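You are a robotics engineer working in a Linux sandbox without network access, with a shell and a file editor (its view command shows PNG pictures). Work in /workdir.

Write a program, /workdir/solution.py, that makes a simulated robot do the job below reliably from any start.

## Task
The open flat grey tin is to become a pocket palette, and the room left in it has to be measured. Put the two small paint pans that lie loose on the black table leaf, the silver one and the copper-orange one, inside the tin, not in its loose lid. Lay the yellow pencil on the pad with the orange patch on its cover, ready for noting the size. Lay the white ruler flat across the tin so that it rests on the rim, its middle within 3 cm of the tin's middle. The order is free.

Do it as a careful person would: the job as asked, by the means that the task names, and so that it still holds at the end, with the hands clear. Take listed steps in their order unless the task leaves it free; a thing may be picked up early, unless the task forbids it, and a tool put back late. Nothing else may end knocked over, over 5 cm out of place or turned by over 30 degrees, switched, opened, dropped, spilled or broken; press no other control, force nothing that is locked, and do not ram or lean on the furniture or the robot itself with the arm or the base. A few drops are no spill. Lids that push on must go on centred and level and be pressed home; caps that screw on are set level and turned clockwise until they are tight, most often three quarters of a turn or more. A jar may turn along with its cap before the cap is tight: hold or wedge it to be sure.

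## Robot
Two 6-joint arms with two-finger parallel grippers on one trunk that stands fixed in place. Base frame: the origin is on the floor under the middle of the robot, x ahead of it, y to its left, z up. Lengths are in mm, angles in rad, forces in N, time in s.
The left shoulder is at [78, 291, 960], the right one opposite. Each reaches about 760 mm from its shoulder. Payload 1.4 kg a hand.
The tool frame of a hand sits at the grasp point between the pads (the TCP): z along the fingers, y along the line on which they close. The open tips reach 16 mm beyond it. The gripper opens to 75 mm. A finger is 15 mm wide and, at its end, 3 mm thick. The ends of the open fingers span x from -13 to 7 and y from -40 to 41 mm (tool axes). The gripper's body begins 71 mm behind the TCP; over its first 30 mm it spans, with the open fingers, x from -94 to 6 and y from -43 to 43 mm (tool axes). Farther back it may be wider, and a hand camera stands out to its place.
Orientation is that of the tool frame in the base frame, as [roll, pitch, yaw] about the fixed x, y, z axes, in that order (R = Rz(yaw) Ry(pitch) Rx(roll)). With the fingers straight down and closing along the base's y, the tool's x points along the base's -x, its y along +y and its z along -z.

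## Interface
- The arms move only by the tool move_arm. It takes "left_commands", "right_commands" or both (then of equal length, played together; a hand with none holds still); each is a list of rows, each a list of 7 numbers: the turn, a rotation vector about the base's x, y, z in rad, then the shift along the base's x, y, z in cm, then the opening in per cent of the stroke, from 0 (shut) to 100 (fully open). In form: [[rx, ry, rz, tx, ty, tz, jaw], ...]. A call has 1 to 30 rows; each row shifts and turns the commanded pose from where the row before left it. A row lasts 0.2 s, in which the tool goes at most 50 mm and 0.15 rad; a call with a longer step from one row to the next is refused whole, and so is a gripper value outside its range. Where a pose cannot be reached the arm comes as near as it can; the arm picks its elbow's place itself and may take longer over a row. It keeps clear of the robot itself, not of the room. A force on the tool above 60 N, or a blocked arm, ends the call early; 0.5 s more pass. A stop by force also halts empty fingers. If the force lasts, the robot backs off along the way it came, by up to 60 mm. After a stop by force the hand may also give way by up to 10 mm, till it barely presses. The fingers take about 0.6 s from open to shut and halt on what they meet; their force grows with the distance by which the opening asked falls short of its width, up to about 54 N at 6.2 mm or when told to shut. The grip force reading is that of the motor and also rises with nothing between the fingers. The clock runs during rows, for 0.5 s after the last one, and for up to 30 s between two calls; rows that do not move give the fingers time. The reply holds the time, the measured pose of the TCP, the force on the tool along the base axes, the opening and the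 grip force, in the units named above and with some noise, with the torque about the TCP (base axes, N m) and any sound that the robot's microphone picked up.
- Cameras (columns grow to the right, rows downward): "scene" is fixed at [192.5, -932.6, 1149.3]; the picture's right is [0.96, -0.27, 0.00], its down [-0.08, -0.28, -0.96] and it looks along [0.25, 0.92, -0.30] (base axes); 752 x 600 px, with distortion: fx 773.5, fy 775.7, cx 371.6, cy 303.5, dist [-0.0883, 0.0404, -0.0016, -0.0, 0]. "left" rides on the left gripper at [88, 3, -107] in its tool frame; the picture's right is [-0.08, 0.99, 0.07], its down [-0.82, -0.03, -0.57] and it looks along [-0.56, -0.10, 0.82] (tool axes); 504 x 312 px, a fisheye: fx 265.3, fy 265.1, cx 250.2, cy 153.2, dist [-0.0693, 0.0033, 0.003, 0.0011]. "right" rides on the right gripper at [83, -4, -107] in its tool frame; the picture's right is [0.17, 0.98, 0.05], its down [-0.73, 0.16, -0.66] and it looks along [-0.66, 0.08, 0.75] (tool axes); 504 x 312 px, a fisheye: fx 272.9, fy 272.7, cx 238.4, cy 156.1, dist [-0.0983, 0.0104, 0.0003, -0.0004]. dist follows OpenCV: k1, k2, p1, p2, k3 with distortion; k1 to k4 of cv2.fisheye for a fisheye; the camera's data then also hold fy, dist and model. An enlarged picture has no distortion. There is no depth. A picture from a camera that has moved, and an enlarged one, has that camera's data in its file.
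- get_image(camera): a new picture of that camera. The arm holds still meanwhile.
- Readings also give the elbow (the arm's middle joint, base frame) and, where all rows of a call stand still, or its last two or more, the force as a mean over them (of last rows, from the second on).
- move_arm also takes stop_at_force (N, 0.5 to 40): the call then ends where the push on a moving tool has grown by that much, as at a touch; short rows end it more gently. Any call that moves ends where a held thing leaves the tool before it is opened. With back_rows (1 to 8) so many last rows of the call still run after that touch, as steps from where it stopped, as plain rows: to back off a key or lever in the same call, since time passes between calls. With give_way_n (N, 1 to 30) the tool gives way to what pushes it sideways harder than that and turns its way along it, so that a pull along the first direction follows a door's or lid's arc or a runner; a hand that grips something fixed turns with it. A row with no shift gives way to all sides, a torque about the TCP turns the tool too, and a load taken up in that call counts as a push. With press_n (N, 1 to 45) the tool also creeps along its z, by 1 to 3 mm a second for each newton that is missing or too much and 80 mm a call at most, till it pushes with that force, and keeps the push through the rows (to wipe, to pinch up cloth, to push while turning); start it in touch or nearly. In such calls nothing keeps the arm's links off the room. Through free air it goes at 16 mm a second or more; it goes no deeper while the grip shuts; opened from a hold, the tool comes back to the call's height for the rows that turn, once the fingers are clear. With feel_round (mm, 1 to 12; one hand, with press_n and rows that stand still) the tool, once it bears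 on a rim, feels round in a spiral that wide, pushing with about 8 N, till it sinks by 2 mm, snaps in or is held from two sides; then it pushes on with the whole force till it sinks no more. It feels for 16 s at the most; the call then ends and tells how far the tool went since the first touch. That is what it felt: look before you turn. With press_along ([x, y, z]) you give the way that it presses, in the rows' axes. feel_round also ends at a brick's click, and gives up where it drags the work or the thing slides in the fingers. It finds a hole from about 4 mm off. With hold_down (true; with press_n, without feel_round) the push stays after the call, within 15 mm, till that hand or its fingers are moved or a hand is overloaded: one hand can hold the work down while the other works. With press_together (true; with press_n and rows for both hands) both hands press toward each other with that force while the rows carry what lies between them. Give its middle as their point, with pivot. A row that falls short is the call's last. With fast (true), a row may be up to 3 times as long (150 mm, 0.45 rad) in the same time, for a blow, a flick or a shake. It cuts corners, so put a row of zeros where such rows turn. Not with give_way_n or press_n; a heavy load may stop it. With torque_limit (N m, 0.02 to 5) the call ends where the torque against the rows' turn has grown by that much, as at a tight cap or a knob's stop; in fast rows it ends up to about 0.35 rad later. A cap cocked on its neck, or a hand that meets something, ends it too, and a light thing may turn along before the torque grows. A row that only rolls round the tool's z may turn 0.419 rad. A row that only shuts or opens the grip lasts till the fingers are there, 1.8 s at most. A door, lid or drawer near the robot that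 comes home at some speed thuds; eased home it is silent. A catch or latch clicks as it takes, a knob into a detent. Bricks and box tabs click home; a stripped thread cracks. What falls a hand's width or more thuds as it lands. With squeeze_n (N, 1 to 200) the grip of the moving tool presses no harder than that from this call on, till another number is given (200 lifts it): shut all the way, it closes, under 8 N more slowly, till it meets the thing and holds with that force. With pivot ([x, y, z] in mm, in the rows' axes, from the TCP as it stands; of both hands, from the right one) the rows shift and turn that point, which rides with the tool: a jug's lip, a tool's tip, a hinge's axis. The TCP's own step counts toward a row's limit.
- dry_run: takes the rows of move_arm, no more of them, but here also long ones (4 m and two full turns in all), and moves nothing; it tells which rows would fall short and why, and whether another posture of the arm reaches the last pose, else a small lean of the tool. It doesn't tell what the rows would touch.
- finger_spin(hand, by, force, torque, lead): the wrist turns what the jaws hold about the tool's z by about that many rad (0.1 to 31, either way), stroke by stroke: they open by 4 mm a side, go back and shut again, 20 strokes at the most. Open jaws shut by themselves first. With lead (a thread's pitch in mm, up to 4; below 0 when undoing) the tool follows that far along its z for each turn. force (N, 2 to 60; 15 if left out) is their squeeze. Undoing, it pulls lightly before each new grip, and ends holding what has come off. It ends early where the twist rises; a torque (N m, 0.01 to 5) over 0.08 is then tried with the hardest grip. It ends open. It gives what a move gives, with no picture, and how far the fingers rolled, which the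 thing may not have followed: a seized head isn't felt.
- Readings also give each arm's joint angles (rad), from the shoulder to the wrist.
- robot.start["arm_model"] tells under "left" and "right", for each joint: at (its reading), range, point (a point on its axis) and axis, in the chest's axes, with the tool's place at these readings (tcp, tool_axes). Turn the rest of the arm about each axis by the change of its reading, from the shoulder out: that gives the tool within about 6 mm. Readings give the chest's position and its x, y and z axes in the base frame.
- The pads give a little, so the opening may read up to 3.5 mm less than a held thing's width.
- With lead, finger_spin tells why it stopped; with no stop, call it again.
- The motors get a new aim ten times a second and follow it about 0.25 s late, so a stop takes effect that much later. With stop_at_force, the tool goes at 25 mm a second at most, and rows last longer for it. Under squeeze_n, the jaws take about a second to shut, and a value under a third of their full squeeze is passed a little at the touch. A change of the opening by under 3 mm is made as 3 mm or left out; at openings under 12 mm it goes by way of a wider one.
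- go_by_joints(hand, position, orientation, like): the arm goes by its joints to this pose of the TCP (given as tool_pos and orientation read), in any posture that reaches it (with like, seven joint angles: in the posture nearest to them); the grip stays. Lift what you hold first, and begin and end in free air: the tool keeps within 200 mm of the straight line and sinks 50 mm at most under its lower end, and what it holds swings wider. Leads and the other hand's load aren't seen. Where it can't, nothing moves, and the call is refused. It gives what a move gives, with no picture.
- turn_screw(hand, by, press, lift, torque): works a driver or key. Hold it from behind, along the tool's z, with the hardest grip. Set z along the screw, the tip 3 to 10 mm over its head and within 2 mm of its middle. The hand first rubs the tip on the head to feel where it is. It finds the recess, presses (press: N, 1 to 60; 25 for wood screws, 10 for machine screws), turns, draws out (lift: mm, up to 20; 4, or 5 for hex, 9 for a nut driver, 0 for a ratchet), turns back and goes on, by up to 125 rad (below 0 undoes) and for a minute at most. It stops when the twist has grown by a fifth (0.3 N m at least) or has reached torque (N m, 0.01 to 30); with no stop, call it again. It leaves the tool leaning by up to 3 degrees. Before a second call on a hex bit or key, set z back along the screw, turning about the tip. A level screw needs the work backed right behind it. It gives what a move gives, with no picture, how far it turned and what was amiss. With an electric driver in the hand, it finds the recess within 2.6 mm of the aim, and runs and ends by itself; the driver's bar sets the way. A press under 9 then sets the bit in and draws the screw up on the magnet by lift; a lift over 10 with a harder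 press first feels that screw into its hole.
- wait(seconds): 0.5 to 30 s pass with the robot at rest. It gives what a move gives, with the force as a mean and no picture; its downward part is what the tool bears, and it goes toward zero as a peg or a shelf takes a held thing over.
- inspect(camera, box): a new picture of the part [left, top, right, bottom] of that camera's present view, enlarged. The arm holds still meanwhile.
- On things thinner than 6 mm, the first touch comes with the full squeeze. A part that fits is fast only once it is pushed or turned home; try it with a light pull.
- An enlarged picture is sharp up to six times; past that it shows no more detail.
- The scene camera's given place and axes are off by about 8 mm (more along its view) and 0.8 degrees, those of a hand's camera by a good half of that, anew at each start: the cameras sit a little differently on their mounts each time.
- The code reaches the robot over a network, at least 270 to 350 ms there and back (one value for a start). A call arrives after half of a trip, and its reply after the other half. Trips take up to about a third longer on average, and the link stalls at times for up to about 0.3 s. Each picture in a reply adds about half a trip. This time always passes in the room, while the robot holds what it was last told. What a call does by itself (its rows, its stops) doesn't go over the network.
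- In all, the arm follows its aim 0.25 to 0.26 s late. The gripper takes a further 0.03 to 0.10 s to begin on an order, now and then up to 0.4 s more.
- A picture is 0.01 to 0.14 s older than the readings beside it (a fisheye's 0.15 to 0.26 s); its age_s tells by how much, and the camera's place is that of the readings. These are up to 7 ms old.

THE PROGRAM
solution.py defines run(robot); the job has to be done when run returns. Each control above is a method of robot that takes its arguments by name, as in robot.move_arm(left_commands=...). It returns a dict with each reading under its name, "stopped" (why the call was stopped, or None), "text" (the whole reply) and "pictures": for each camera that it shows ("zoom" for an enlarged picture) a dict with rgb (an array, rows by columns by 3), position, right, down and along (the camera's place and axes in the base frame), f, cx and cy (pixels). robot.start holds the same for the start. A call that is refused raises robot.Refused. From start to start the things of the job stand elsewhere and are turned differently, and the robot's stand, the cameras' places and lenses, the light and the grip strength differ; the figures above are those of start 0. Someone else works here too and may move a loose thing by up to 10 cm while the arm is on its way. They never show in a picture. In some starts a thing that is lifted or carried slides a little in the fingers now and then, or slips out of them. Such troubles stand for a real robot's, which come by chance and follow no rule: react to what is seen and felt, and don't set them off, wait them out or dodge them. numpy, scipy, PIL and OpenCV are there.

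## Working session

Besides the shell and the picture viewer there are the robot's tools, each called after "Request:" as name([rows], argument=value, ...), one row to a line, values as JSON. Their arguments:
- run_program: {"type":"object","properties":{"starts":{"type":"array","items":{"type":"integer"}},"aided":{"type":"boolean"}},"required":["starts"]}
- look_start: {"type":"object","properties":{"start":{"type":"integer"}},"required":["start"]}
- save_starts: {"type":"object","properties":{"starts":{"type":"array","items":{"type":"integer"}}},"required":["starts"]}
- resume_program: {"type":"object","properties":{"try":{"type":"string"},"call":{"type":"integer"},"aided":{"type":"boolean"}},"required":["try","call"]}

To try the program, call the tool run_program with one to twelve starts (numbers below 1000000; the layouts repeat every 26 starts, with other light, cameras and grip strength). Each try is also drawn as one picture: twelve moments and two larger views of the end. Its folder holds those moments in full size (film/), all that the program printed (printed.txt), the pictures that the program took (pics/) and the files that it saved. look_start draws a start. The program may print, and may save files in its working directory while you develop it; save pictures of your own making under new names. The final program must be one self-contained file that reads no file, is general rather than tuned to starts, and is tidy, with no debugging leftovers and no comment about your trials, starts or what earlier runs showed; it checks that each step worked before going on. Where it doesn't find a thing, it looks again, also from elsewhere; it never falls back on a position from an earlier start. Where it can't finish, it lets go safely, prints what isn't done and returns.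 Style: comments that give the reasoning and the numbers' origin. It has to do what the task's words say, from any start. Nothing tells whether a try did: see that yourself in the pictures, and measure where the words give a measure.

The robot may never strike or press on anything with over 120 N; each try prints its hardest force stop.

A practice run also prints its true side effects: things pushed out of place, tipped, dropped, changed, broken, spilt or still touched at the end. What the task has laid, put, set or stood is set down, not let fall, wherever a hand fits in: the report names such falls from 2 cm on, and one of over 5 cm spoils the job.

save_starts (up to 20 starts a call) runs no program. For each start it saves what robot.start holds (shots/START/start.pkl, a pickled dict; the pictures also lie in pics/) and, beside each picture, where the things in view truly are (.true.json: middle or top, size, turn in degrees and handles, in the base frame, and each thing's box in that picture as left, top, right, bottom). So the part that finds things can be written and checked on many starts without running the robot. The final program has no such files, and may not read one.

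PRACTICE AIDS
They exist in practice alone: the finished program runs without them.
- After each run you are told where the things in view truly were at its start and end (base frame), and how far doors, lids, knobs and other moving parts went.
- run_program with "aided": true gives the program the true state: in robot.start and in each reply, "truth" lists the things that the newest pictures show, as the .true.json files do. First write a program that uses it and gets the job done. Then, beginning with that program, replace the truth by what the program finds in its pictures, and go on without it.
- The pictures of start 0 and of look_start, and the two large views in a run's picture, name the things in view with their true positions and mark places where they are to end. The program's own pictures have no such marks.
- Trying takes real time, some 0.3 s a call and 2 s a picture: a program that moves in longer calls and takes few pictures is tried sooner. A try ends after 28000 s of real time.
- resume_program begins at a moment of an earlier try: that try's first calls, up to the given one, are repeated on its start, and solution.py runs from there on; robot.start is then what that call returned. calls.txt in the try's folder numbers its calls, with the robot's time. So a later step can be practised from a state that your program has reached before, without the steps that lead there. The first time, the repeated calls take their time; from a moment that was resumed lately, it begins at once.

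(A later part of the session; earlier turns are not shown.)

View /workdir/tmp/h.png

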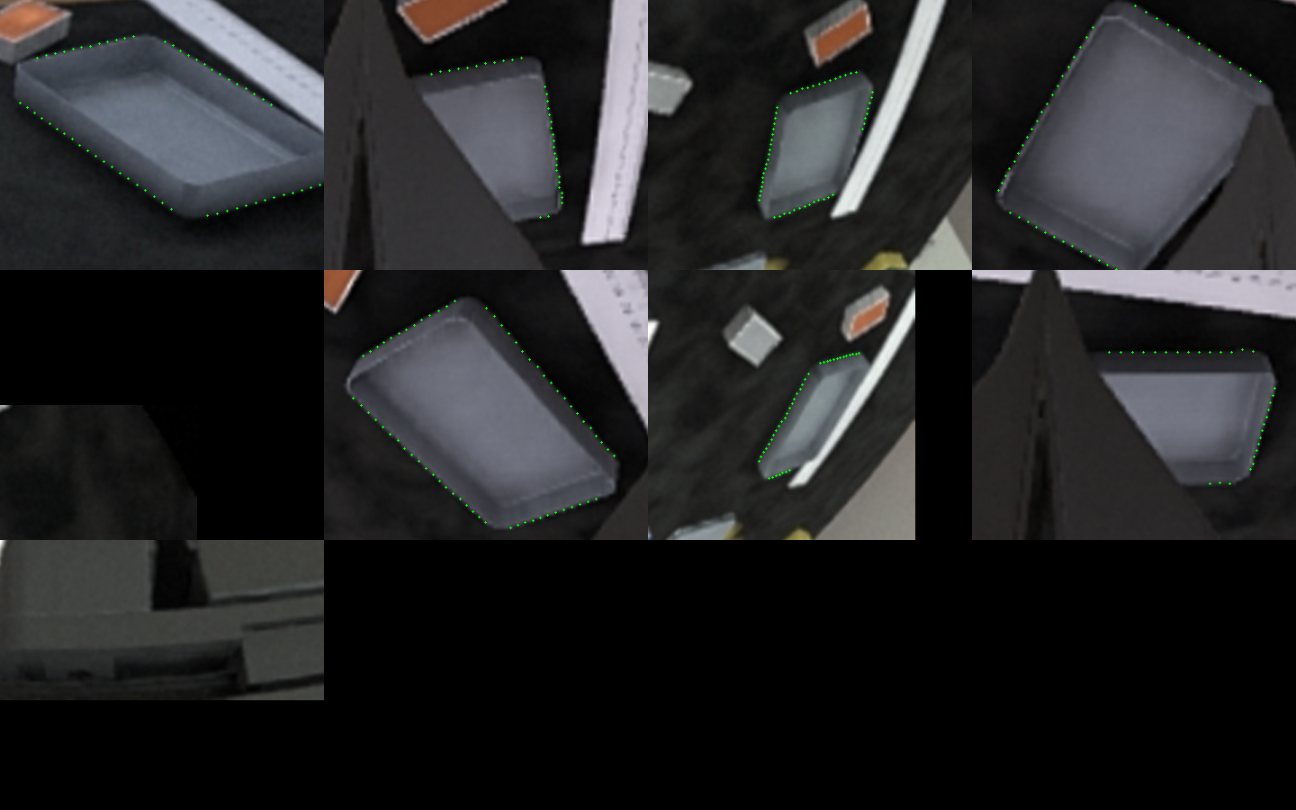

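```bash
cd /workdir && ls && wc -l src/*.py dev/*.py && cat src/a_geom.py && cat dev/tail.py dev/build.sh
```

```text
dev
pics
runs
shots
solution.py
src
start0
tmp
   232 src/a_geom.py
   400 src/b_vision.py
   169 src/c_map.py
   195 src/d_plan.py
   312 src/e_job.py
    35 dev/an1.py
    40 dev/an2.py
    38 dev/an3.py
    39 dev/an4.py
    21 dev/an5.py
    54 dev/collect.py
    39 dev/collect2.py
    15 dev/common.py
     4 dev/ed.py
    56 dev/fing.py
    17 dev/lk.py
     9 dev/mklooks.py
    27 dev/replay.py
    24 dev/t_det.py
    16 dev/t_l1.py
    17 dev/t_lag.py
    13 dev/t_lag2.py
    18 dev/t_lag3.py
    24 dev/t_map.py
    29 dev/t_obs.py
    31 dev/t_plan.py
    30 dev/t_s1.py
    63 dev/tail.py
    54 dev/v0.py
  2021 total
"""Fill a pocket palette: two pans into the tin, the pencil onto the pad, the ruler across the tin.

The arms' readings are degrees off, while the ruler is 3 mm thick and the tin leaves the fingers
few millimetres of room. So all pictures go into one least-squares map that holds the things'
places, the table's height and the errors of both arms and all cameras. Moves are planned in that
map and turned into readings through it; the last millimetres of height are felt.

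Lengths are in mm and angles in rad. A frame is a 4 x 4 matrix. A thing's pose is x, y, the
heading of its long side, its length and width as multiples of the nominal ones, the height of its
underside above the table, and its tilts about its short and its long axis.
"""
import itertools
from collections import namedtuple

import cv2
import numpy as np
from scipy import ndimage
from scipy.spatial.transform import Rotation

DEG = np.pi / 180


# ---------------------------------------------------------------- geometry

def frame(axes, place):
    axes, place = np.asarray(axes, float), np.asarray(place, float)
    out = np.zeros(np.broadcast_shapes(axes.shape[:-2], place.shape[:-1]) + (4, 4))
    out[..., :3, :3], out[..., :3, 3], out[..., 3, 3] = axes, place, 1
    return out


def shift(x=0.0, y=0.0, z=0.0):
    return frame(np.eye(3), np.stack(np.broadcast_arrays(x, y, z), -1))


def spin(axis, angle):
    i, j = {"x": (1, 2), "y": (2, 0), "z": (0, 1)}[axis]
    out = shift(np.zeros(np.shape(angle)))
    out[..., i, i] = out[..., j, j] = np.cos(angle)
    out[..., j, i], out[..., i, j] = np.sin(angle), -np.sin(angle)
    return out


def twist(six):
    """The frame of a rotation vector followed by a shift."""
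    return frame(Rotation.from_rotvec(six[..., :3]).as_matrix(), six[..., 3:6])


def carry(frames, points):
    """Points (n x 3) given in each of the frames, in the frames' parent."""
    return np.asarray(points, float) @ np.swapaxes(frames[..., :3, :3], -1, -2) + frames[..., None, :3, 3]


def turn_between(first, second):
    """The rotation vector, in base axes, that takes the first frame to the second."""
    return Rotation.from_matrix(second[..., :3, :3] @ np.swapaxes(first[..., :3, :3], -1, -2)).as_rotvec()


def wrap(angle, period=2 * np.pi):
    return (angle + period / 2) % period - period / 2


def unit(vectors):
    return vectors / np.maximum(np.linalg.norm(vectors, axis=-1, keepdims=True), 1e-9)


def grid(*axes):
    """All combinations of the given values, one to a row."""
    return np.stack(np.meshgrid(*axes, indexing="ij"), -1).reshape(-1, len(axes)).astype(float)


def tool_frame(stance):
    """A stance is the TCP's x, y, z, then heading, roll and pitch from fingers straight down.

    Pitch swings the fingertips ahead and keeps both level; roll lifts one above the other.
    """
    x, y, z, heading, roll, pitch = np.moveaxis(np.asarray(stance, float), -1, 0)
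    return shift(x, y, z) @ spin("z", heading) @ spin("x", roll) @ spin("y", np.pi - pitch)


def stance_of(tool):
    angles = Rotation.from_matrix((tool @ spin("y", np.pi))[:3, :3]).as_euler("ZXY")
    return np.r_[tool[:3, 3], angles * [1, 1, -1]]


def raised(stance, by):
    return stance + np.multiply.outer(by, [0, 0, 1, 0, 0, 0])


def robust_fit(residual, start, mean, sigma, scale):
    """Gauss-Newton with a Gaussian prior; residuals far beyond scale lose their say.

    Returns the estimate and its information matrix.
    """
    value, sigma = np.array(start, float), np.asarray(sigma, float)
    for _ in range(3):
        miss = residual(value)
        slope = np.array([residual(value + step) - miss for step in np.diag(sigma * 1e-3)]).T / (sigma * 1e-3)
        weighted = slope.T / (scale ** 2 + miss ** 2)
        information = weighted @ slope + np.diag(sigma ** -2.0)
        value -= np.linalg.solve(information, weighted @ miss + (value - mean) / sigma ** 2)
    return value, information


class Unknown:
    """Numbers that the map estimates, with what is known of them beforehand."""

    def __init__(self, sigma, mean=0.0):
        self.information = np.diag(np.asarray(sigma, float) ** -2.0)
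        self.mean = np.zeros(len(sigma)) + mean
        self.value = self.mean.copy()


# ---------------------------------------------------------------- the arms

STROKE = 75.0
# A finger in tool axes, measured on its outline in the hand cameras. Its back is flat at x = 6.5.
# Each row: z, x of its front edge, y of its inner and outer face beyond half the opening.
FINGER_BACK = 6.5
FINGER = np.array([[16, -2.9, 0.0, 2.65], [8, -12.5, 0.35, 4.0], [0, -20.7, 0.7, 5.5],
                   [-8, -27.2, 1.05, 6.7], [-16, -33.7, 1.4, 9.4], [-32, -46.8, 2.1, 16.0],
                   [-58, -75.0, 3.0, 28.0]])


def finger_corners(opening, rows=FINGER, sides=(1, -1)):
    return np.array([[x, side * (opening / 2 + y), z] for side in sides for z, front, inner, outer in rows
                     for x in (FINGER_BACK, front) for y in (inner, outer)])


class Arm:
    """Closed-form kinematics: a turntable, three parallel joints, a side swing and a roll.

    Its errors are 6 joint offsets, 6 sags that grow with a joint's load, 2 link lengths and the
    6 of its foot's seat. With all of them zero, the model gives the readings.
    """

    def __init__(self, name, start):
        self.name, self.side = name, 1 if name == "left" else -1
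        model = start["arm_model"][name]
        chest = frame(np.transpose(start["chest axes"]), start["chest position"])
        live = np.any(model["axis"], axis=1)
        point = carry(chest, np.array(model["point"])[live])
        axis = unit(np.array(model["axis"])[live] @ chest[:3, :3].T)
        tool = chest @ frame(np.transpose(model["tool_axes"]), model["tcp"])
        wrist = point[4] + axis[4] * ((point[3] - point[4]) @ axis[4])
        self.foot = np.r_[point[0, :2], point[1, 2]]
        self.links = np.linalg.norm(np.diff([self.foot, *point[1:4], wrist], axis=0), axis=1)
        self.hand = (tool[:3, 3] - wrist) @ tool[:3, :3]
        # The joints' ranges, restated in this model's zeros and senses.
        angles = self.angles(tool, np.zeros(20))
        across = spin("z", angles[0])[:3, 1]
        own = [[0, 0, 1], across, across, across, np.cross(across, tool[:3, 2]), tool[:3, 2]]
        room = (np.array(model["range"]) - np.array(model["at"])[:, None])[live]
        self.limits = np.sort(angles[:, None] + np.sign(np.sum(axis * own, 1))[:, None] * room)
        # Sized so that together they make the stated millimetres and 2 to 6 degrees at the hand.
        self.errors = Unknown(np.r_[np.array([1, 2, 2, 2, 1.2, 1.6, 0.15, 0.3, 0.2, 0.7, 0.7, 0.15]) * DEG,
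                                    3.5, 3.5, [0.55 * DEG] * 3, [4.5] * 3])
        self.read(start)

    def read(self, reply):
        axes = Rotation.from_euler("xyz", reply[self.name + "_orientation"]).as_matrix()
        self.reading = frame(axes, reply[self.name + "_tool_pos"])
        self.joints = self.angles(self.reading, np.zeros(20))
        self.opening = reply[self.name + "_grip_width"]

    @staticmethod
    def _joint_errors(joints, errors):
        turn, upper, bend, tip, swing, roll = np.moveaxis(joints, -1, 0)
        fore = np.sin(upper + bend)
        load = np.stack([turn, np.sin(upper) + fore - 1.5, fore - 1, np.sin(upper + bend + tip), swing, roll], -1)
        return errors[..., :6] + errors[..., 6:12] * load

    def tool(self, joints, errors):
        """The tool frame at these joint readings."""
        turn, upper, bend, tip, swing, roll = np.moveaxis(joints + self._joint_errors(joints, errors), -1, 0)
        return (shift(*self.foot) @ twist(errors[..., 14:]) @ spin("z", turn) @ shift(x=self.links[0])
                @ spin("y", upper) @ shift(z=self.links[1] + errors[..., 12])
                @ spin("y", bend) @ shift(z=self.links[2] + errors[..., 13])
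                @ spin("y", tip) @ shift(z=self.links[3]) @ spin("x", swing) @ spin("z", roll) @ shift(*self.hand))

    def angles(self, tool, errors):
        """The joint readings for this tool frame; out of reach, the elbow comes out straight."""
        local = np.linalg.inv(shift(*self.foot) @ twist(errors[14:])) @ tool @ shift(*-self.hand)
        turn = np.arctan2(local[..., 1, 3], local[..., 0, 3])
        local = spin("z", -turn) @ local
        total = np.arctan2(local[..., 0, 2], local[..., 2, 2]) % (2 * np.pi)
        swing = -np.arcsin(np.clip(local[..., 1, 2], -1, 1))
        roll = np.arctan2(local[..., 1, 0], local[..., 1, 1])
        out = local[..., 0, 3] - self.links[0] - self.links[3] * np.sin(total)
        up = local[..., 2, 3] - self.links[3] * np.cos(total)
        a, b = self.links[1:3] + errors[12:14]
        bend = np.arccos(np.clip((out ** 2 + up ** 2 - a * a - b * b) / (2 * a * b), -1, 1))
        upper = np.arctan2(out, up) - np.arctan2(b * np.sin(bend), a + b * np.cos(bend))
        true = np.stack([turn, upper, bend, total - upper - bend, swing, roll], -1)
        return true - self._joint_errors(true - errors[:6], errors)

    def true_tool(self):
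        return self.tool(self.joints, self.errors.value)

    def stance(self):
        return stance_of(self.true_tool())

    def own(self, stance):
        """A stance of the left hand, mirrored if this is the right one."""
        return np.multiply(stance, [1.0, self.side, 1, self.side, self.side, 1])

    def unwound(self, stance):
        """The stance with its heading counted from the arm's own direction, as the roll joint turns."""
        outward = np.arctan2(*(stance[:2] - self.foot[:2])[::-1])
        return np.r_[stance[:3], outward + wrap(stance[3] - outward), stance[4:]]

    def joints_for(self, stance):
        return self.angles(tool_frame(stance), self.errors.value)

    def slack(self, stance):
        """The angle by which the tightest joint stays within its range; below 0 is out of reach.

        The elbow keeps 0.3 rad of bend, true and as read: that costs only 6 mm of reach.
        """
        joints = self.joints_for(stance)
        ranges = np.minimum(joints - self.limits[:, 0], self.limits[:, 1] - joints).min(-1) - 0.05
        return np.minimum(ranges, joints[..., 2] + min(self.errors.value[2], 0) - 0.3)

    def within_reach(self, stance):
        """The stance, drawn toward the shoulder and pitched ahead no more than it takes to reach it."""
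        inward = unit(self.foot[:2] - stance[:2])
        trials = grid(np.arange(0, 300, 4), np.arange(0, 25, 4) * DEG)
        trials = trials[np.argsort(trials @ [1, 400], kind="stable")]
        stances = stance + trials @ [[*inward, 0, 0, 0, 0], [0, 0, 0, 0, 0, 1]]
        return stances[np.argmax(np.minimum(self.slack(stances), 0))]




# ================= dev only
import pickle as _pickle, time as _time, traceback as _tb
np.set_printoptions(precision=1, suppress=True, linewidth=200)
_REPLAY = False; _LOG = []; _TRUE = {}; _LOOKS = []
_NM = {'grey flat tin': ('tin', 90), 'hot pressed pocket pad': ('pad', 0), 'metallic copper paint pan': ('copper pan', 90),
       'metallic silver paint pan': ('silver pan', 90), 'white ruler': ('ruler', 0), 'pencil': ('pencil', 0)}


import builtins as _b
_OUT = []
def print(*a):
    _OUT.append(' '.join(map(str, a)))
    if _REPLAY == 'loud': _b.print(*a)


def debug(*args):
    n = len(_LOG)
    if args[0] == "map":
        w = args[1].world
        print(n, "map z%.1f" % w.z, {k: np.r_[t.pose[:2], t.pose[2] / DEG].round().tolist() for k, t in w.things.items()})
    elif args[0] == "look":
        _, job, arm, wanted, seen, picture = args
        w = job.world
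        _LOOKS.append((n, wanted, seen, picture, {k: t.pose.copy() for k, t in w.things.items()}, w.z, picture.frame.copy(), job.load, arm and arm.true_tool()))
        print(n, "look", arm and arm.name, "z%.1f" % w.z, 'play', picture.play.value[3:], sum(s.picture is picture for _, s in w.sightings), *[k + str((w.things[k].pose * [1, 1, 57.3, 100, 100, 1, 57.3, 57.3])) for k in seen])
    else:
        print(n, *[round(float(a), 2) if isinstance(a, float) else a for a in args])


def _note_truth(reply):
    for t in reply.get('truth') or []:
        if 'centre' in t and t['name'] in (*_NM, 'water glass', 'sponge', 'eraser', 'grey flat tin lid', 'pencil drawing block', 'wooden sketch box'):
            v = np.array([*t['centre'], t.get('yaw', 0), t.get('tilt', 0)], float); old = _TRUE.get(t['name'])
            if old is not None and abs(v - old).max() > 1.5: print(len(_LOG), '    TRUE', t['name'], old, '->', v)
            if old is None or abs(v - old).max() > 1.5: _TRUE[t['name']] = v


class _Proxy:
    def __init__(s, r): s.r = r; s.start = r.start; s.Refused = r.Refused; _note_truth(r.start)
    def __getattr__(s, name):
        def call(**kw):
            try: reply = getattr(s.r, name)(**kw)
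            except s.Refused as e:
                _LOG.append((name, kw, str(e))); print(len(_LOG), 'REFUSED', e); raise
            _LOG.append((name, kw, {**reply, 'pictures': {k: {a: b for a, b in v.items() if a != 'rgb'} for k, v in (reply.get('pictures') or {}).items()}}))
            extra = [l for l in reply['text'].split('\n') if l and not l.startswith(('time_s', 'left_', 'right_', 'left joints', 'right joints', 'chest'))]
            if name == 'move_arm' and (extra or reply['stopped']): print(len(_LOG), '    TEXT', extra, reply['stopped'])
            _note_truth(reply)
            return reply
        return call


_run = run
def run(robot):
    t0 = _time.process_time()
    try: _run(_Proxy(robot))
    except Exception: print('CRASH', _tb.format_exc())
    print('calls', len(_LOG), 'cpu %.0f' % (_time.process_time() - t0))
    if not _REPLAY:
        _pickle.dump((robot.start, _LOG), open('log.pkl', 'wb')); open('dbg.txt', 'w').write('\n'.join(_OUT) + '\n')
        _b.print(' | '.join(l[-70:] for l in _OUT if not l[0].isdigit())[-400:])
cd /workdir; cat src/[a-y]_*.py > solution.py; [ "$1" = final ] || cat dev/tail.py >> solution.py; python -c "import ast;ast.parse(open('solution.py').read())"; wc -l solution.py
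```

```bash
cd /workdir && cat src/b_vision.py
```

```text
# ---------------------------------------------------------------- pictures

# What the arms can work on: the leaf ahead of the robot, out to a ruler's half beyond their reach.
WORK_X, WORK_Y = (180, 960), (-600, 600)


def sample(image, pixels, outside=0.0):
    pixels = np.asarray(pixels, np.float32)
    rows = pixels.reshape(-1, pixels.shape[-2], 2)
    values = cv2.remap(image, rows[..., 0], rows[..., 1], cv2.INTER_LINEAR, borderValue=outside)
    return values.reshape(pixels.shape[:-1] + image.shape[2:])


def camera_frame(data):
    axes = Rotation.from_matrix(np.transpose([data["right"], data["down"], data["along"]]))
    return frame(axes.as_matrix(), data["position"])


class Camera:
    """A lens on its mount. The mount's error turns about the TCP, or for the scene about the lens."""

    def __init__(self, data, arm=None):
        self.arm, self.fisheye = arm, data.get("model") == "fisheye"
        self.focal = np.array([data["f"], data.get("fy", data["f"])])
        self.centre = np.array([data["cx"], data["cy"]])
        self.dist = np.asarray(data.get("dist", np.zeros(5)), float)
        self.mount = np.linalg.inv(arm.reading) @ camera_frame(data) if arm else camera_frame(data)
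        self.error = Unknown([0.45 * DEG] * 3 + [4.5] * 3 if arm else [0.8 * DEG] * 3 + [8, 8, 14])

    def pixels(self, points):
        """Where points in the camera's axes appear."""
        k = self.dist
        if self.fisheye:
            off_axis = np.arctan2(np.hypot(points[..., 0], points[..., 1]), points[..., 2]).clip(0, 1.5)
            radius = off_axis * np.polyval([*k[3::-1], 1], off_axis ** 2)
            return unit(points[..., :2]) * radius[..., None] * self.focal + self.centre
        x, y = np.moveaxis(points[..., :2] / np.maximum(points[..., 2:], 1e-3), -1, 0).clip(-1.5, 1.5)
        r2 = x * x + y * y
        radial = np.polyval([k[4], k[1], k[0], 1], np.minimum(r2, 1))
        bent = [x * radial + 2 * k[2] * x * y + k[3] * (r2 + 2 * x * x),
                y * radial + 2 * k[3] * x * y + k[2] * (r2 + 2 * y * y)]
        return np.stack(bent, -1) * self.focal + self.centre

    def rays(self, pixels):
        """The inverse of pixels, by fixed-point steps: the distortion is mild."""
        guess = (pixels - self.centre) / self.focal
        for _ in range(8):
            radius = np.linalg.norm(guess, axis=1, keepdims=True)
            if self.fisheye:
                rays = np.hstack([unit(guess) * np.sin(radius), np.cos(radius)])
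            else:
                rays = np.hstack([guess, np.ones_like(radius)])
            guess = guess + (pixels - self.pixels(rays)) / self.focal
        return rays


class Picture:
    """One picture, with the arm's posture at the time and a small pose error of its own."""

    def __init__(self, camera, data):
        self.camera, self.rgb = camera, np.asarray(data["rgb"], np.float32)
        if camera.arm:
            self.joints = camera.arm.angles(camera_frame(data) @ np.linalg.inv(camera.mount), np.zeros(20))
            self.opening = camera.arm.opening
        # Play in the joints: what the arm's model cannot foretell.
        self.play = Unknown(np.array([0.1 * DEG] * 3 + [0.8] * 3) * (1 if camera.arm else 0.05))
        self.unknowns = [self.play, camera.error] + ([camera.arm.errors] if camera.arm else [])
        self.locate()

    def _frame(self, values):
        play, error, camera = twist(values[..., :6]), twist(values[..., 6:12]), self.camera
        if camera.arm:
            return camera.arm.tool(self.joints, values[..., 12:]) @ play @ error @ camera.mount
        return camera.mount @ play @ error

    def locate(self):
        self.frame = self._frame(np.concatenate([u.value for u in self.unknowns]))
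        self.eye = self.frame[:3, 3]

    def sensitivity(self):
        """The camera's turn and shift (6 rows) for a unit of each of its unknowns."""
        values = np.concatenate([u.value for u in self.unknowns])
        moved = self._frame(values + 1e-5 * np.eye(len(values)))
        return np.hstack([turn_between(self.frame, moved), moved[:, :3, 3] - self.eye]).T * 1e5

    def project(self, points):
        return self.camera.pixels((points - self.eye) @ self.frame[:3, :3])

    def on_plane(self, pixels, z):
        rays = self.camera.rays(pixels) @ self.frame[:3, :3].T
        return (self.eye + rays * ((z - self.eye[2]) / np.minimum(rays[:, 2:], -1e-3)))[:, :2]

    def prepare(self, table_z, arms):
        """Mask out the robot and make the channels in which things are looked for."""
        self.clear = np.ones(self.rgb.shape[:2], np.float32)
        self.clear[cv2.dilate(self.rgb.max(2), np.ones((5, 5))) < 4] = 0    # beyond the fisheye's circle
        for arm in arms:
            for corners in self._robot_parts(arm):
                self.hide(corners)
        self.clear = cv2.erode(self.clear, np.ones((5, 5)), borderValue=0)
        # The leaf is neutral black and fills most of the work area: it tells exposure and colour cast.
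        spots = self.project(grid(np.arange(300, 800, 8), np.arange(-450, 450, 8), [table_z]))
        colours = sample(cv2.blur(self.rgb, (3, 3)), spots)[sample(self.clear, spots) > 0.99]
        colours = colours[np.argsort(colours.sum(1))][len(colours) // 10:len(colours) // 2]
        leaf = colours.mean(0) + 1 if len(colours) else np.full(3, 30.0)
        self.black = leaf.mean()
        self.colour = self.rgb * (self.black / leaf).clip(0.75, 1.3).astype(np.float32)
        red, green, blue = np.moveaxis(self.colour, -1, 0)
        # Leaning on the weakest colour sets the white ruler off from the wooden floor.
        self.channels = {"light": (self.colour.mean(2) + self.colour.min(2)) / 2,
                         "yellow": np.maximum(np.minimum(red, green) - blue - 0.7 * abs(red - green), 0)}

    def _robot_parts(self, arm):
        """Convex pieces that cover the gripper and, seen from outside, the wrist above it."""
        own = arm is self.camera.arm
        tool = self.frame @ np.linalg.inv(twist(self.camera.error.value) @ self.camera.mount) if own else arm.true_tool()
        parts = [finger_corners(arm.opening, rows, [side]) for side in (1, -1) for rows in (FINGER[:4], FINGER[3:])]
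        parts.append(grid([8, -94], [-70, 70], [-56, -100]))
        if not own:
            parts += [grid([0, -110], [-60, 60], [-100, -280]), grid([0, 115], [-25, 25], [-90, -135])]
        return [carry(tool, part) for part in parts]

    def hide(self, corners):
        """Mask a convex body. Its edges are drawn in steps, as a fisheye bends them."""
        steps = np.linspace(0, 1, 5)[:, None, None, None]
        points = (corners[:, None] * steps + corners * (1 - steps)).reshape(-1, 3)
        points = points[unit(points - self.eye) @ self.frame[:3, 2] > 0.2]
        if len(points):
            cv2.fillConvexPoly(self.clear, cv2.convexHull(self.project(points).round().astype(np.int32)), 0)


def find_steps(image, pixels, normals, search):
    """Along each normal, the steepest fall within search pixels: its place and the values either side."""
    offsets = np.arange(-search - 3, search + 3.1, 0.5)
    lines = pixels[:, None] + normals[:, None] * offsets[:, None]
    profile = np.mean([sample(image, lines + normals[:, None, ::-1] * [aside, -aside]) for aside in (-1, 0, 1)], 0)
    fall = profile[:, 3:-7] - profile[:, 7:-3]
    row, best = np.arange(len(pixels)), fall[:, 1:-1].argmax(1) + 1
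    before, peak, after = fall[row, best - 1], fall[row, best], fall[row, best + 1]
    fine = (0.25 * (before - after) / np.minimum(before - 2 * peak + after, -1e-3)).clip(-0.5, 0.5)
    inside = np.maximum(profile[row, best], profile[row, best + 2])
    # Grain and the leaf's mottling make falls of under 6 grey levels.
    sharp = (peak >= np.maximum(before, after)) & (peak > 6)
    return pixels + normals * (offsets[best + 5] + fine)[:, None], sharp, inside, profile[row, best + 10]


def seat_camera(camera, pictures):
    """Find how a hand's camera sits against its fingers, seen dark before a light background."""
    def outline(opening):
        z = np.arange(13.0, -30, -2)
        front, inner, outer = (np.interp(-z, -FINGER[:, 0], FINGER[:, i]) for i in (1, 2, 3))
        half = opening / 2
        points = np.vstack([np.c_[front, half + inner, z], np.c_[FINGER_BACK + 0 * z, half + outer, z],
                            [[FINGER_BACK, half + 1.1, 16]] * 5])
        outward = np.array([[0, -1, 0]] * len(z) + [[0, 1, 0]] * len(z) + [[1, 0, 1]] * 5)
        return np.vstack([points, points * [1, -1, 1]]), np.vstack([outward, outward * [1, -1, 1]])

    def project(error, points):
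        return camera.pixels(carry(np.linalg.inv(twist(error) @ camera.mount), points))

    greys = [picture.rgb.mean(2) for picture in pictures]
    outlines = [outline(picture.opening) for picture in pictures]
    # First all shifts out to four times the mount's stated error, by the contrast across the outline.
    trials = grid([0], [0], [0], *[np.arange(-18, 19, 1.5)] * 3)
    contrast = 0
    for grey, (points, outward) in zip(greys, outlines):
        soft = cv2.GaussianBlur(np.log(grey + 20), (0, 0), 1)
        beyond, within = (sample(soft, project(trials, points + way * outward)) for way in (1.2, -1.2))
        contrast += (beyond - within).mean(1)
    value = np.r_[trials[contrast.argmax()], 0]    # the seventh number: pixels that glare eats of the outline
    for search in (4, 2, 2):
        found = []
        for grey, (points, outward) in zip(greys, outlines):
            pixels = project(value, points)
            normals = unit(project(value, points + outward) - pixels)
            edges, sharp, _, _ = find_steps(-grey, pixels, normals, search)
            found.append(np.hstack([points, edges, normals])[sharp])
        points, edges, normals = np.split(np.vstack(found), [3, 5], axis=1)
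        if len(points) < 0.7 * sum(len(o[0]) for o in outlines):
            return False
        value, information = robust_fit(lambda v: np.sum((project(v, points) - edges) * normals, 1) - v[6],
                                        value, 0, [0.45 * DEG] * 3 + [4.5] * 3 + [0.5], search / 4)
    # Neighbouring points err alike, so the fit is trusted with three times its own spread in the shift.
    spread = np.diag([1, 1, 1, 3, 3, 3])
    camera.error.mean, camera.error.value = value[:6], value[:6].copy()
    camera.error.information = np.linalg.inv(spread @ np.linalg.inv(information)[:6, :6] @ spread)
    return True


# ---------------------------------------------------------------- the things

# Nominal sizes; length and width are fitted anew. Against the leaf a near side shows down to `hem`:
# the pad's sides are dark and the tin's foot lies in shadow. `corner` is left out of the outline,
# `spread` is the share by which the length may vary. The pencil is taken as its yellow part.
Kind = namedtuple("Kind", "length width height hem corner spread channel")
KINDS = {
    "tin": Kind(122.5, 79.5, 17.5, 2.5, 10, 0.01, "light"),
    "lid": Kind(127, 84, 8, 4, 10, 0.02, "light"),
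    "silver pan": Kind(48, 26, 12, 0, 3, 0.01, "light"),
    "copper pan": Kind(48, 26, 12, 0, 3, 0.01, "light"),
    "ruler": Kind(300, 32, 2.7, 0.7, 3, 0.007, "light"),
    "pad": Kind(149, 106, 11.5, 11.2, 3, 0.01, "light"),
    "plain block": Kind(148, 105, 8, 7.5, 3, 0.01, "light"),
    "pencil": Kind(135, 7.5, 7.5, 0, 3, 0.15, "yellow"),
}
PANS = ("silver pan", "copper pan")
NEEDED = PANS + ("tin", "ruler", "pad", "pencil")

# Points of a thing's outline (own axes), the pixels where they were found and the edge's normals there.
Trace = namedtuple("Trace", "picture name pose points edges normals support share")


def pose_frame(pose, z):
    """A thing's own axes: from the middle of its underside, x along it and z up."""
    return frame(Rotation.from_euler("ZYX", pose[..., [2, 6, 7]]).as_matrix(), pose[..., [0, 1, 5]] + [0, 0, z])


def lay(points, pose, z):
    """A thing's own points in the base frame."""
    return carry(pose_frame(pose, z), points * np.insert(pose[..., None, 3:5], 2, 1, axis=-1))


def outline(name, eye, on_leaf):
    """Points on a thing's silhouette seen from eye, and the way out at each; all in its own axes.

    Off the leaf a pan's grey sides may blend in, so its bright rim is taken all round.
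    """
    kind = KINDS[name]
    a, b = kind.length / 2, kind.width / 2
    count = int(np.clip(kind.length / 6, 10, 26))
    sides = grid(np.linspace(kind.corner - a, a - kind.corner, count), [b, -b], [0])
    count = 2 if name == "pencil" else max(int(kind.width / 6), 7)
    ends = grid([a, -a], np.linspace(kind.corner - b, b - kind.corner, count), [0])
    points = np.vstack([sides, ends])
    outward = np.vstack([np.sign(sides) * [0, 1, 0], np.sign(ends) * [1, 0, 0]])
    if name == "pencil":
        across = unit(np.array([0, eye[2], -eye[1]]))
        points = points * [1, 0, 0] + points[:, 1:2] * across + [0, 0, b]
        return points, outward * [1, 0, 0] + outward[:, 1:2] * across
    side_shows = (np.sum((eye - points) * outward, 1) > 0) & (on_leaf or name not in PANS)
    points[:, 2] = np.where(side_shows, kind.hem, kind.height)
    return points, outward


def fit_outline(picture, name, own_eye, to_base, start, sigma, searches, on_leaf=True):
    """Fit numbers that place a thing, by to_base(points, numbers), to its edges in one picture.

    support is the share of the outline in plain view that was found, share that of the whole.
    """
    image = picture.channels[KINDS[name].channel]
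    points, outward = outline(name, own_eye, on_leaf)
    along = np.where(outward[:, :1] != 0, [0, 1, 0], [1, 0, 0])
    value = np.array(start, float)
    for search in searches:
        pixels, ahead, beyond = (picture.project(to_base(points + way, value)) for way in (0, along, outward))
        normals = unit((ahead - pixels)[:, ::-1] * [1, -1])
        normals *= np.where(np.sum((beyond - pixels) * normals, 1, keepdims=True) < 0, -1, 1)
        edges, found, inside, outside = find_steps(image, pixels, normals, search)
        in_view = sample(picture.clear, pixels) > 0.99
        found &= in_view & (inside > (1.15 if on_leaf else 1.0) * outside + 6)
        if found.sum() < 8:
            return None

        def miss(numbers):
            return np.sum((picture.project(to_base(points, numbers)) - edges) * normals, 1)[found]

        value, _ = robust_fit(miss, value, start, sigma, max(search / 4, 0.5))
    found[found] = abs(miss(value)) < 1.5
    if on_leaf and name != "pencil":    # something light before or behind an edge hides it
        in_view &= found | (outside < 2.4 * picture.black)
    return Trace(picture, name, value, points[found], edges[found], normals[found],
                 found.sum() / max(in_view.sum(), 1), found.mean())


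def outline_contrast(picture, name, frames, on_leaf):
    """For each of these frames, close to each other, the share of the outline that is light within and dark without.

    Both are sampled 2 mm from it, so frames may be 3 mm apart. Hidden points count for a third.
    """
    eye = carry(np.linalg.inv(frames[len(frames) // 2]), [picture.eye])[0]
    points, outward = outline(name, eye, on_leaf)
    within, beyond = (picture.project(carry(frames, points + way * outward)) for way in (-2, 2))
    inside, outside = (sample(picture.channels[KINDS[name].channel], pixels) for pixels in (within, beyond))
    contrast = np.tanh((inside - outside) / (0.25 * outside + 10)).clip(0)
    if on_leaf:    # the tin's floor also stands out from its walls, but they are not black
        contrast *= (2.2 - outside / picture.black).clip(0.3, 1)
    return np.where(sample(picture.clear, beyond) > 0.99, contrast, 1 / 3).mean(1)


def seek(picture, name, pose, z, reach):
    """Trace a thing that lies within reach (mm) of pose; the whole outline decides where, not single edges."""
    shifts = np.arange(-reach, reach + 1, 3)
    trials = grid(shifts, shifts, np.arange(-2, 3) * min(4 / KINDS[name].length, 0.06), [-4, 0, 4])
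    frames = shift(*trials[:, [0, 1, 3]].T) @ pose_frame(pose, z) @ spin("z", trials[:, 2])
    contrast = outline_contrast(picture, name, frames, pose[5] < 1) - np.sum((trials / [150, 150, 1, 30]) ** 2, 1)
    best = trials[contrast.argmax()]
    return trace(picture, name, np.r_[pose[:3] + best[:3], pose[3:]], z + best[3])


def trace(picture, name, pose, z, searches=(4, 3, 2), size_slack=0.005):
    """Fit the place, heading and size of a thing over a table at height z, beginning at pose."""
    eye = carry(np.linalg.inv(pose_frame(pose, z)), [picture.eye])[0]
    return fit_outline(picture, name, eye, lambda points, numbers: lay(points, numbers, z), pose,
                       [8, 8, 0.15, size_slack, size_slack, 1e-2, 1e-4, 1e-4], searches, pose[5] < 1)


def looks_right(picture, name, pose, z):
    """Whether what lies at this pose has the colours of that kind of thing."""
    kind = KINDS[name]

    def pixels(across, height):
        spots = grid(np.linspace(-0.44, 0.44, 15) * kind.length, np.multiply(across, kind.width), [height])
        return picture.project(lay(spots, pose, z))

    if name == "pencil":    # the rim of a wooden box is redder and has no black leaf on both sides
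        red, green, _ = sample(picture.colour, pixels([0], kind.height / 2)).T
        beside = sample(picture.colour, pixels([-1.5, 1.5], kind.height / 2)).max(1)
        return np.median(green / (red + 1)) > 0.68 and np.mean(beside < 2.4 * picture.black) > 0.7
    top = pixels(np.linspace(-0.42, 0.42, 11), kind.height)
    colours = sample(picture.colour, top)
    red, green, blue = colours.T
    orange = np.mean((red > 1.12 * green) & (red > 1.3 * blue))
    if name == "copper pan":
        return orange > 0.35
    if name == "pad":
        return 0.12 < orange < 0.6
    if np.mean(colours.max(1) > 1.45 * colours.min(1)) > 0.15:
        return False
    # An open tin is shaded along its walls by a third or more; lid and block are even to a tenth.
    dim, bright = np.percentile(sample(picture.channels["light"], top), [15, 85])
    return bright > 2.2 * picture.black and (name == "silver pan" or (dim < 0.79 * bright) == (name == "tin"))


def box_in_blob(name, blob, eye, z):
    """The pose of a thing whose silhouette, cast on the table, is nearest to blob, and the misfit in mm.

    A convex outline's extent in each direction is linear in its middle, length and width, and the
    thing's height only adds a known smear away from the camera; so only the heading is searched.
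    """
    kind = KINDS[name]
    angles = np.arange(0, 360, 7.5) * DEG
    ways = np.c_[np.cos(angles), np.sin(angles)]
    smear = ways @ (blob.mean(0) - eye[:2]) / (eye[2] - z)
    extent = (blob @ ways.T).max(0) - np.maximum(smear * kind.height, smear * kind.hem)
    middle = 2 * extent @ ways / len(ways)
    headings = np.arange(0, 180, 1.0) * DEG
    apart = angles - headings[:, None]
    swell = (eye[2] - z) / (eye[2] - z - (kind.height + kind.hem) / 2)
    shapes = np.stack([abs(np.cos(apart)) * kind.length, abs(np.sin(apart)) * kind.width], -1) * swell / 2
    sizes = np.linalg.pinv(shapes) @ (extent - ways @ middle)
    misfit = np.std(np.sum(shapes * sizes[:, None], 2) + ways @ middle - extent, 1)
    best = np.argmin(misfit + 1e3 * (sizes[:, 0] * kind.length < sizes[:, 1] * kind.width))
    return np.r_[middle, headings[best], sizes[best], 0, 0, 0], misfit[best]


def blobs(picture, channel, z):
    """Whole, convex, light or yellow patches in the work area, cast on the table; at many thresholds,
    since exposure varies and things may touch in the picture."""
    image = cv2.GaussianBlur(picture.channels[channel], (0, 0), 0.6)
    levels = picture.black * 1.6 * 1.2 ** np.arange(11) if channel == "light" else (15, 25, 40, 60)
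    for level in levels:
        for contour in cv2.findContours((image > level).astype(np.uint8), cv2.RETR_LIST, cv2.CHAIN_APPROX_NONE)[0]:
            pixels = contour[:, 0]
            if len(pixels) < 20 or picture.clear[pixels[:, 1], pixels[:, 0]].mean() < 0.9:
                continue
            blob = picture.on_plane(pixels, z).astype(np.float32)
            x, y = blob.mean(0)
            if WORK_X[0] < x < WORK_X[1] and WORK_Y[0] < y < WORK_Y[1] and np.ptp(blob, axis=0).max() < 420:
                if channel == "yellow" or cv2.contourArea(blob) > 0.75 * cv2.contourArea(cv2.convexHull(blob)):
                    yield blob


def detect(picture, z, names=tuple(KINDS), tolerance=0.08):
    """All things of these kinds that lie whole in the picture, their sizes right within tolerance."""
    found = []
    for channel in ("light", "yellow"):
        wanted = [name for name in names if KINDS[name].channel == channel]
        for blob, name in itertools.product(blobs(picture, channel, z) if wanted else [], wanted):
            kind = KINDS[name]
            if not 0.6 < np.linalg.norm(np.ptp(blob, axis=0)) / (kind.length + kind.height) < 2.2:
                continue
            pose, misfit = box_in_blob(name, blob, picture.eye, z)
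            # A blob is a pixel or two off, which matters for the small things.
            pixel = np.linalg.norm(picture.eye - [*pose[:2], z]) / picture.camera.focal[0]
            allowed = tolerance + kind.spread + pixel / np.array([kind.length, kind.width])
            if name == "pencil" and pose[4] < 3:
                pose[4] = 1
            if np.any(abs(pose[3:5] - 1) > 2 * allowed) or misfit > 2 + 0.02 * kind.length:
                continue
            seen = trace(picture, name, pose, z, (3, 2, 2), tolerance / 2)
            if (seen and seen.support > 0.75 and seen.share > 0.55 and np.all(abs(seen.pose[3:5] - 1) < allowed)
                    and looks_right(picture, name, seen.pose, z)):
                found.append(seen)
    distinct = []
    for seen in sorted(found, key=lambda t: -t.share * (t.pose[3] if t.name == "pencil" else 1)):
        if all(other.name != seen.name or np.linalg.norm(other.pose[:2] - seen.pose[:2]) > 30 for other in distinct):
            distinct.append(seen)
    return distinct
```

```bash
cd /workdir && cat src/c_map.py
```

```text
# ---------------------------------------------------------------- the map

TARGET = {"silver pan": "tin", "copper pan": "tin", "pencil": "pad", "ruler": "tin"}
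SEAT = {"silver pan": 3.5, "copper pan": 3.5, "pencil": 11.5, "ruler": 17.5}    # tin's floor, pad's cover, tin's rim


class Thing:
    """A thing for as long as it lies in one place; once moved it becomes a new Thing."""

    def __init__(self, name, pose, flat=True):
        self.name, self.kind = name, KINDS[name]
        mean = np.r_[pose[:3], pose[3] if name == "pencil" else 1, 1, pose[5:]]
        seat = [1e-2, 1e-4, 1e-4] if flat else [8, 0.2, 1e-4 if name == "pencil" else 0.2]
        self.place = Unknown([25, 25, 0.5, self.kind.spread, 0.015, *seat], mean)

    @property
    def pose(self):
        return self.place.value

    def half_sizes(self):
        """Half the length and width. Point and ferrule add up to 22 mm to each end of a pencil's yellow part."""
        return np.array([self.kind.length * self.pose[3] / 2 + 22 * (self.name == "pencil"), self.kind.width / 2])

    def footprint(self):
        a, b = self.half_sizes()
        return grid(np.linspace(-a, a, int(a / 12) + 2), [-b, 0, b] if self.name in PANS else [-b, b], [0])

    def body(self, margin):
        return grid([-1, 1], [-1, 1], [0, 1]) * [*self.half_sizes() + margin, self.kind.height]

    def outside(self, points):
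        """How far points lie outside the outline, seen from above; below 0 they are within it."""
        excess = abs((points[..., :2] - self.pose[:2]) @ spin("z", self.pose[2])[:2, :2]) - self.half_sizes()
        return np.linalg.norm(np.maximum(excess, 0), axis=-1) + np.minimum(excess.max(-1), 0)


def agreed(traces, radius):
    """The largest group of traces that lie within radius of one of them, the fullest first."""
    groups = [[other for other in traces if np.linalg.norm(other.pose[:2] - seen.pose[:2]) < radius]
              for seen in traces]
    best = max(groups, key=lambda group: sum(t.support * t.share for t in group), default=[])
    return sorted(best, key=lambda t: -t.share)


class Map:
    """The things, the table's height and the robot's errors, fitted to all edges seen so far."""

    def __init__(self, table_guess):
        self.table = Unknown([30], table_guess)
        self.things = {}
        self.sightings = []

    @property
    def z(self):
        return self.table.value[0]

    def done(self, name):
        """Whether the map has the thing where the job wants it."""
        thing, target = self.things.get(name), self.things.get(TARGET[name])
        if not (thing and target):
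            return False
        underside = carry(pose_frame(thing.pose, 0), thing.footprint())
        if abs(underside[:, 2] - SEAT[name]).max() > 6:
            return False
        if name == "ruler":    # 8 of the 30 mm allowed are kept for the map's error
            return np.linalg.norm(thing.pose[:2] - target.pose[:2]) < 22
        return target.outside(thing.pose) < -15 if name == "pencil" else target.outside(underside).max() < 1

    def note(self, thing, seen):
        if np.cos(seen.pose[2] - thing.pose[2]) < 0:    # outlines look the same after half a turn
            seen = seen._replace(points=seen.points * [-1, -1, 1])
        self.sightings.append((thing, seen))

    def build(self, pictures):
        """Begin with loosely matched whole things, which calibrates the arms; then search again strictly."""
        for names, tolerance, radius, scales in ((NEEDED, 0.2, 90, (40, 20, 10, 6, 4, 2, 1, 1)),
                                                 (tuple(KINDS), 0.08, 20, (3, 2, 1))):
            found = [seen for picture in pictures for seen in detect(picture, self.z, names, tolerance)]
            self.things, self.sightings = {}, []
            for name in names:
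                group = agreed([seen for seen in found if seen.name == name], radius)
                if group:
                    self.things[name] = Thing(name, group[0].pose)
                for seen in group:
                    self.note(self.things[name], seen)
            self.solve(scales, pictures)
        self.sightings = []
        for picture in pictures:
            self.match(picture, self.things)
        self.solve((1, 0.5, 0.5), pictures)

    def update(self, picture, wanted):
        """Take in a new picture; return those of the wanted things that it shows near their mapped places.

        A new posture can be 15 mm off in the arm's model, so they are sought widely and correct it.
        """
        found = []
        for name in wanted:
            seen = seek(picture, name, self.things[name].pose, self.z, 18)
            debug("  seek", name, seen and seen.support, seen and seen.share)
            if seen and seen.support > 0.7 and seen.share > 0.3:
                found.append(name)
                self.note(self.things[name], seen)
                self.solve((20, 6, 2, 1), [picture])
                if np.linalg.norm(picture.play.value[3:]) > 2.5:    # no error of the arm explains it: it was nudged
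                    debug("  NUDGED", name, picture.play.value[3:])
                    self.things[name] = Thing(name, seen.pose)
                    self.sightings[-1] = self.things[name], seen
                    self.solve((6, 2, 1), [picture])
        self.match(picture, [name for name in self.things if name not in wanted])
        self.solve((1, 0.5), [picture])
        return found

    def match(self, picture, names):
        """Note those of these things on the leaf that the picture shows just where the map has them."""
        for name in names:
            thing = self.things[name]
            seen = trace(picture, name, thing.pose, self.z) if thing.pose[5] < 1 else None
            allowed = 3 + 0.012 * np.linalg.norm(picture.eye[:2] - thing.pose[:2])
            if (seen and seen.support > 0.85 and seen.share > 0.3
                    and np.linalg.norm(seen.pose[:2] - thing.pose[:2]) < allowed
                    and abs(seen.pose[2] - thing.pose[2]) < allowed / (thing.kind.length / 2)):
                self.note(thing, seen)

    def rediscover(self, picture, name):
        """Look for a lost thing all over the picture; return whether it is on the map again."""
        for seen in detect(picture, self.z, [name])[:1]:
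            self.things[name] = Thing(name, seen.pose)
            self.note(self.things[name], seen)
            self.solve((2, 1), [picture])
        return name in self.things

    def solve(self, scales, pictures=()):
        """Gauss-Newton steps over all sightings; each scale (px) is where an edge counts as an outlier."""
        # The lid's rounded shoulders give it no outline sharp enough to calibrate on.
        sightings = [(thing, seen) for thing, seen in self.sightings if thing.name != "lid"]
        used = list(dict.fromkeys(seen.picture for _, seen in sightings))
        unknowns = list(dict.fromkeys([self.table] + [thing.place for thing, _ in sightings]
                                      + [u for picture in used for u in picture.unknowns]))
        ends = np.cumsum([len(u.value) for u in unknowns])
        index = {u: np.arange(end - len(u.value), end) for u, end in zip(unknowns, ends)}
        for scale in scales:
            information, pull = np.zeros((ends[-1], ends[-1])), np.zeros(ends[-1])
            for u, at in index.items():
                information[np.ix_(at, at)], pull[at] = u.information, u.information @ (u.mean - u.value)
            sensitivity = {picture: picture.sensitivity() for picture in used}
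            for thing, seen in sightings:
                miss, slope = self._linearise(thing, seen, sensitivity[seen.picture])
                # An edge point is good to 0.25 px, but its neighbours share its error: count it as 0.8 px.
                weighted = slope.T / (0.8 ** 2 * (1 + (miss / scale) ** 2) * max(scale, 1))
                at = np.concatenate([index[u] for u in (self.table, thing.place, *seen.picture.unknowns)])
                information[np.ix_(at, at)] += weighted @ slope
                pull[at] += weighted @ miss
            step = np.linalg.solve(information, pull)
            for u, at in index.items():
                u.value = u.value + step[at]
            for picture in (*used, *pictures):
                picture.locate()

    def _linearise(self, thing, seen, sensitivity):
        picture = seen.picture
        points, *varied = lay(seen.points, thing.pose + 1e-5 * np.eye(9, 8, -1), self.z)
        pixels = picture.project(points + 0.01 * np.eye(4, 3, -1)[:, None])
        gain = np.sum((pixels[1:] - pixels[0]) * seen.normals, 2).T * 100    # px across the edge per mm
        by_pose = np.sum((varied - points) * gain, 2).T * 1e5
        by_camera = -np.hstack([np.cross(points - picture.eye, gain), gain]) @ sensitivity
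        return np.sum((seen.edges - pixels[0]) * seen.normals, 1), np.c_[gain[:, 2], by_pose, by_camera]
```

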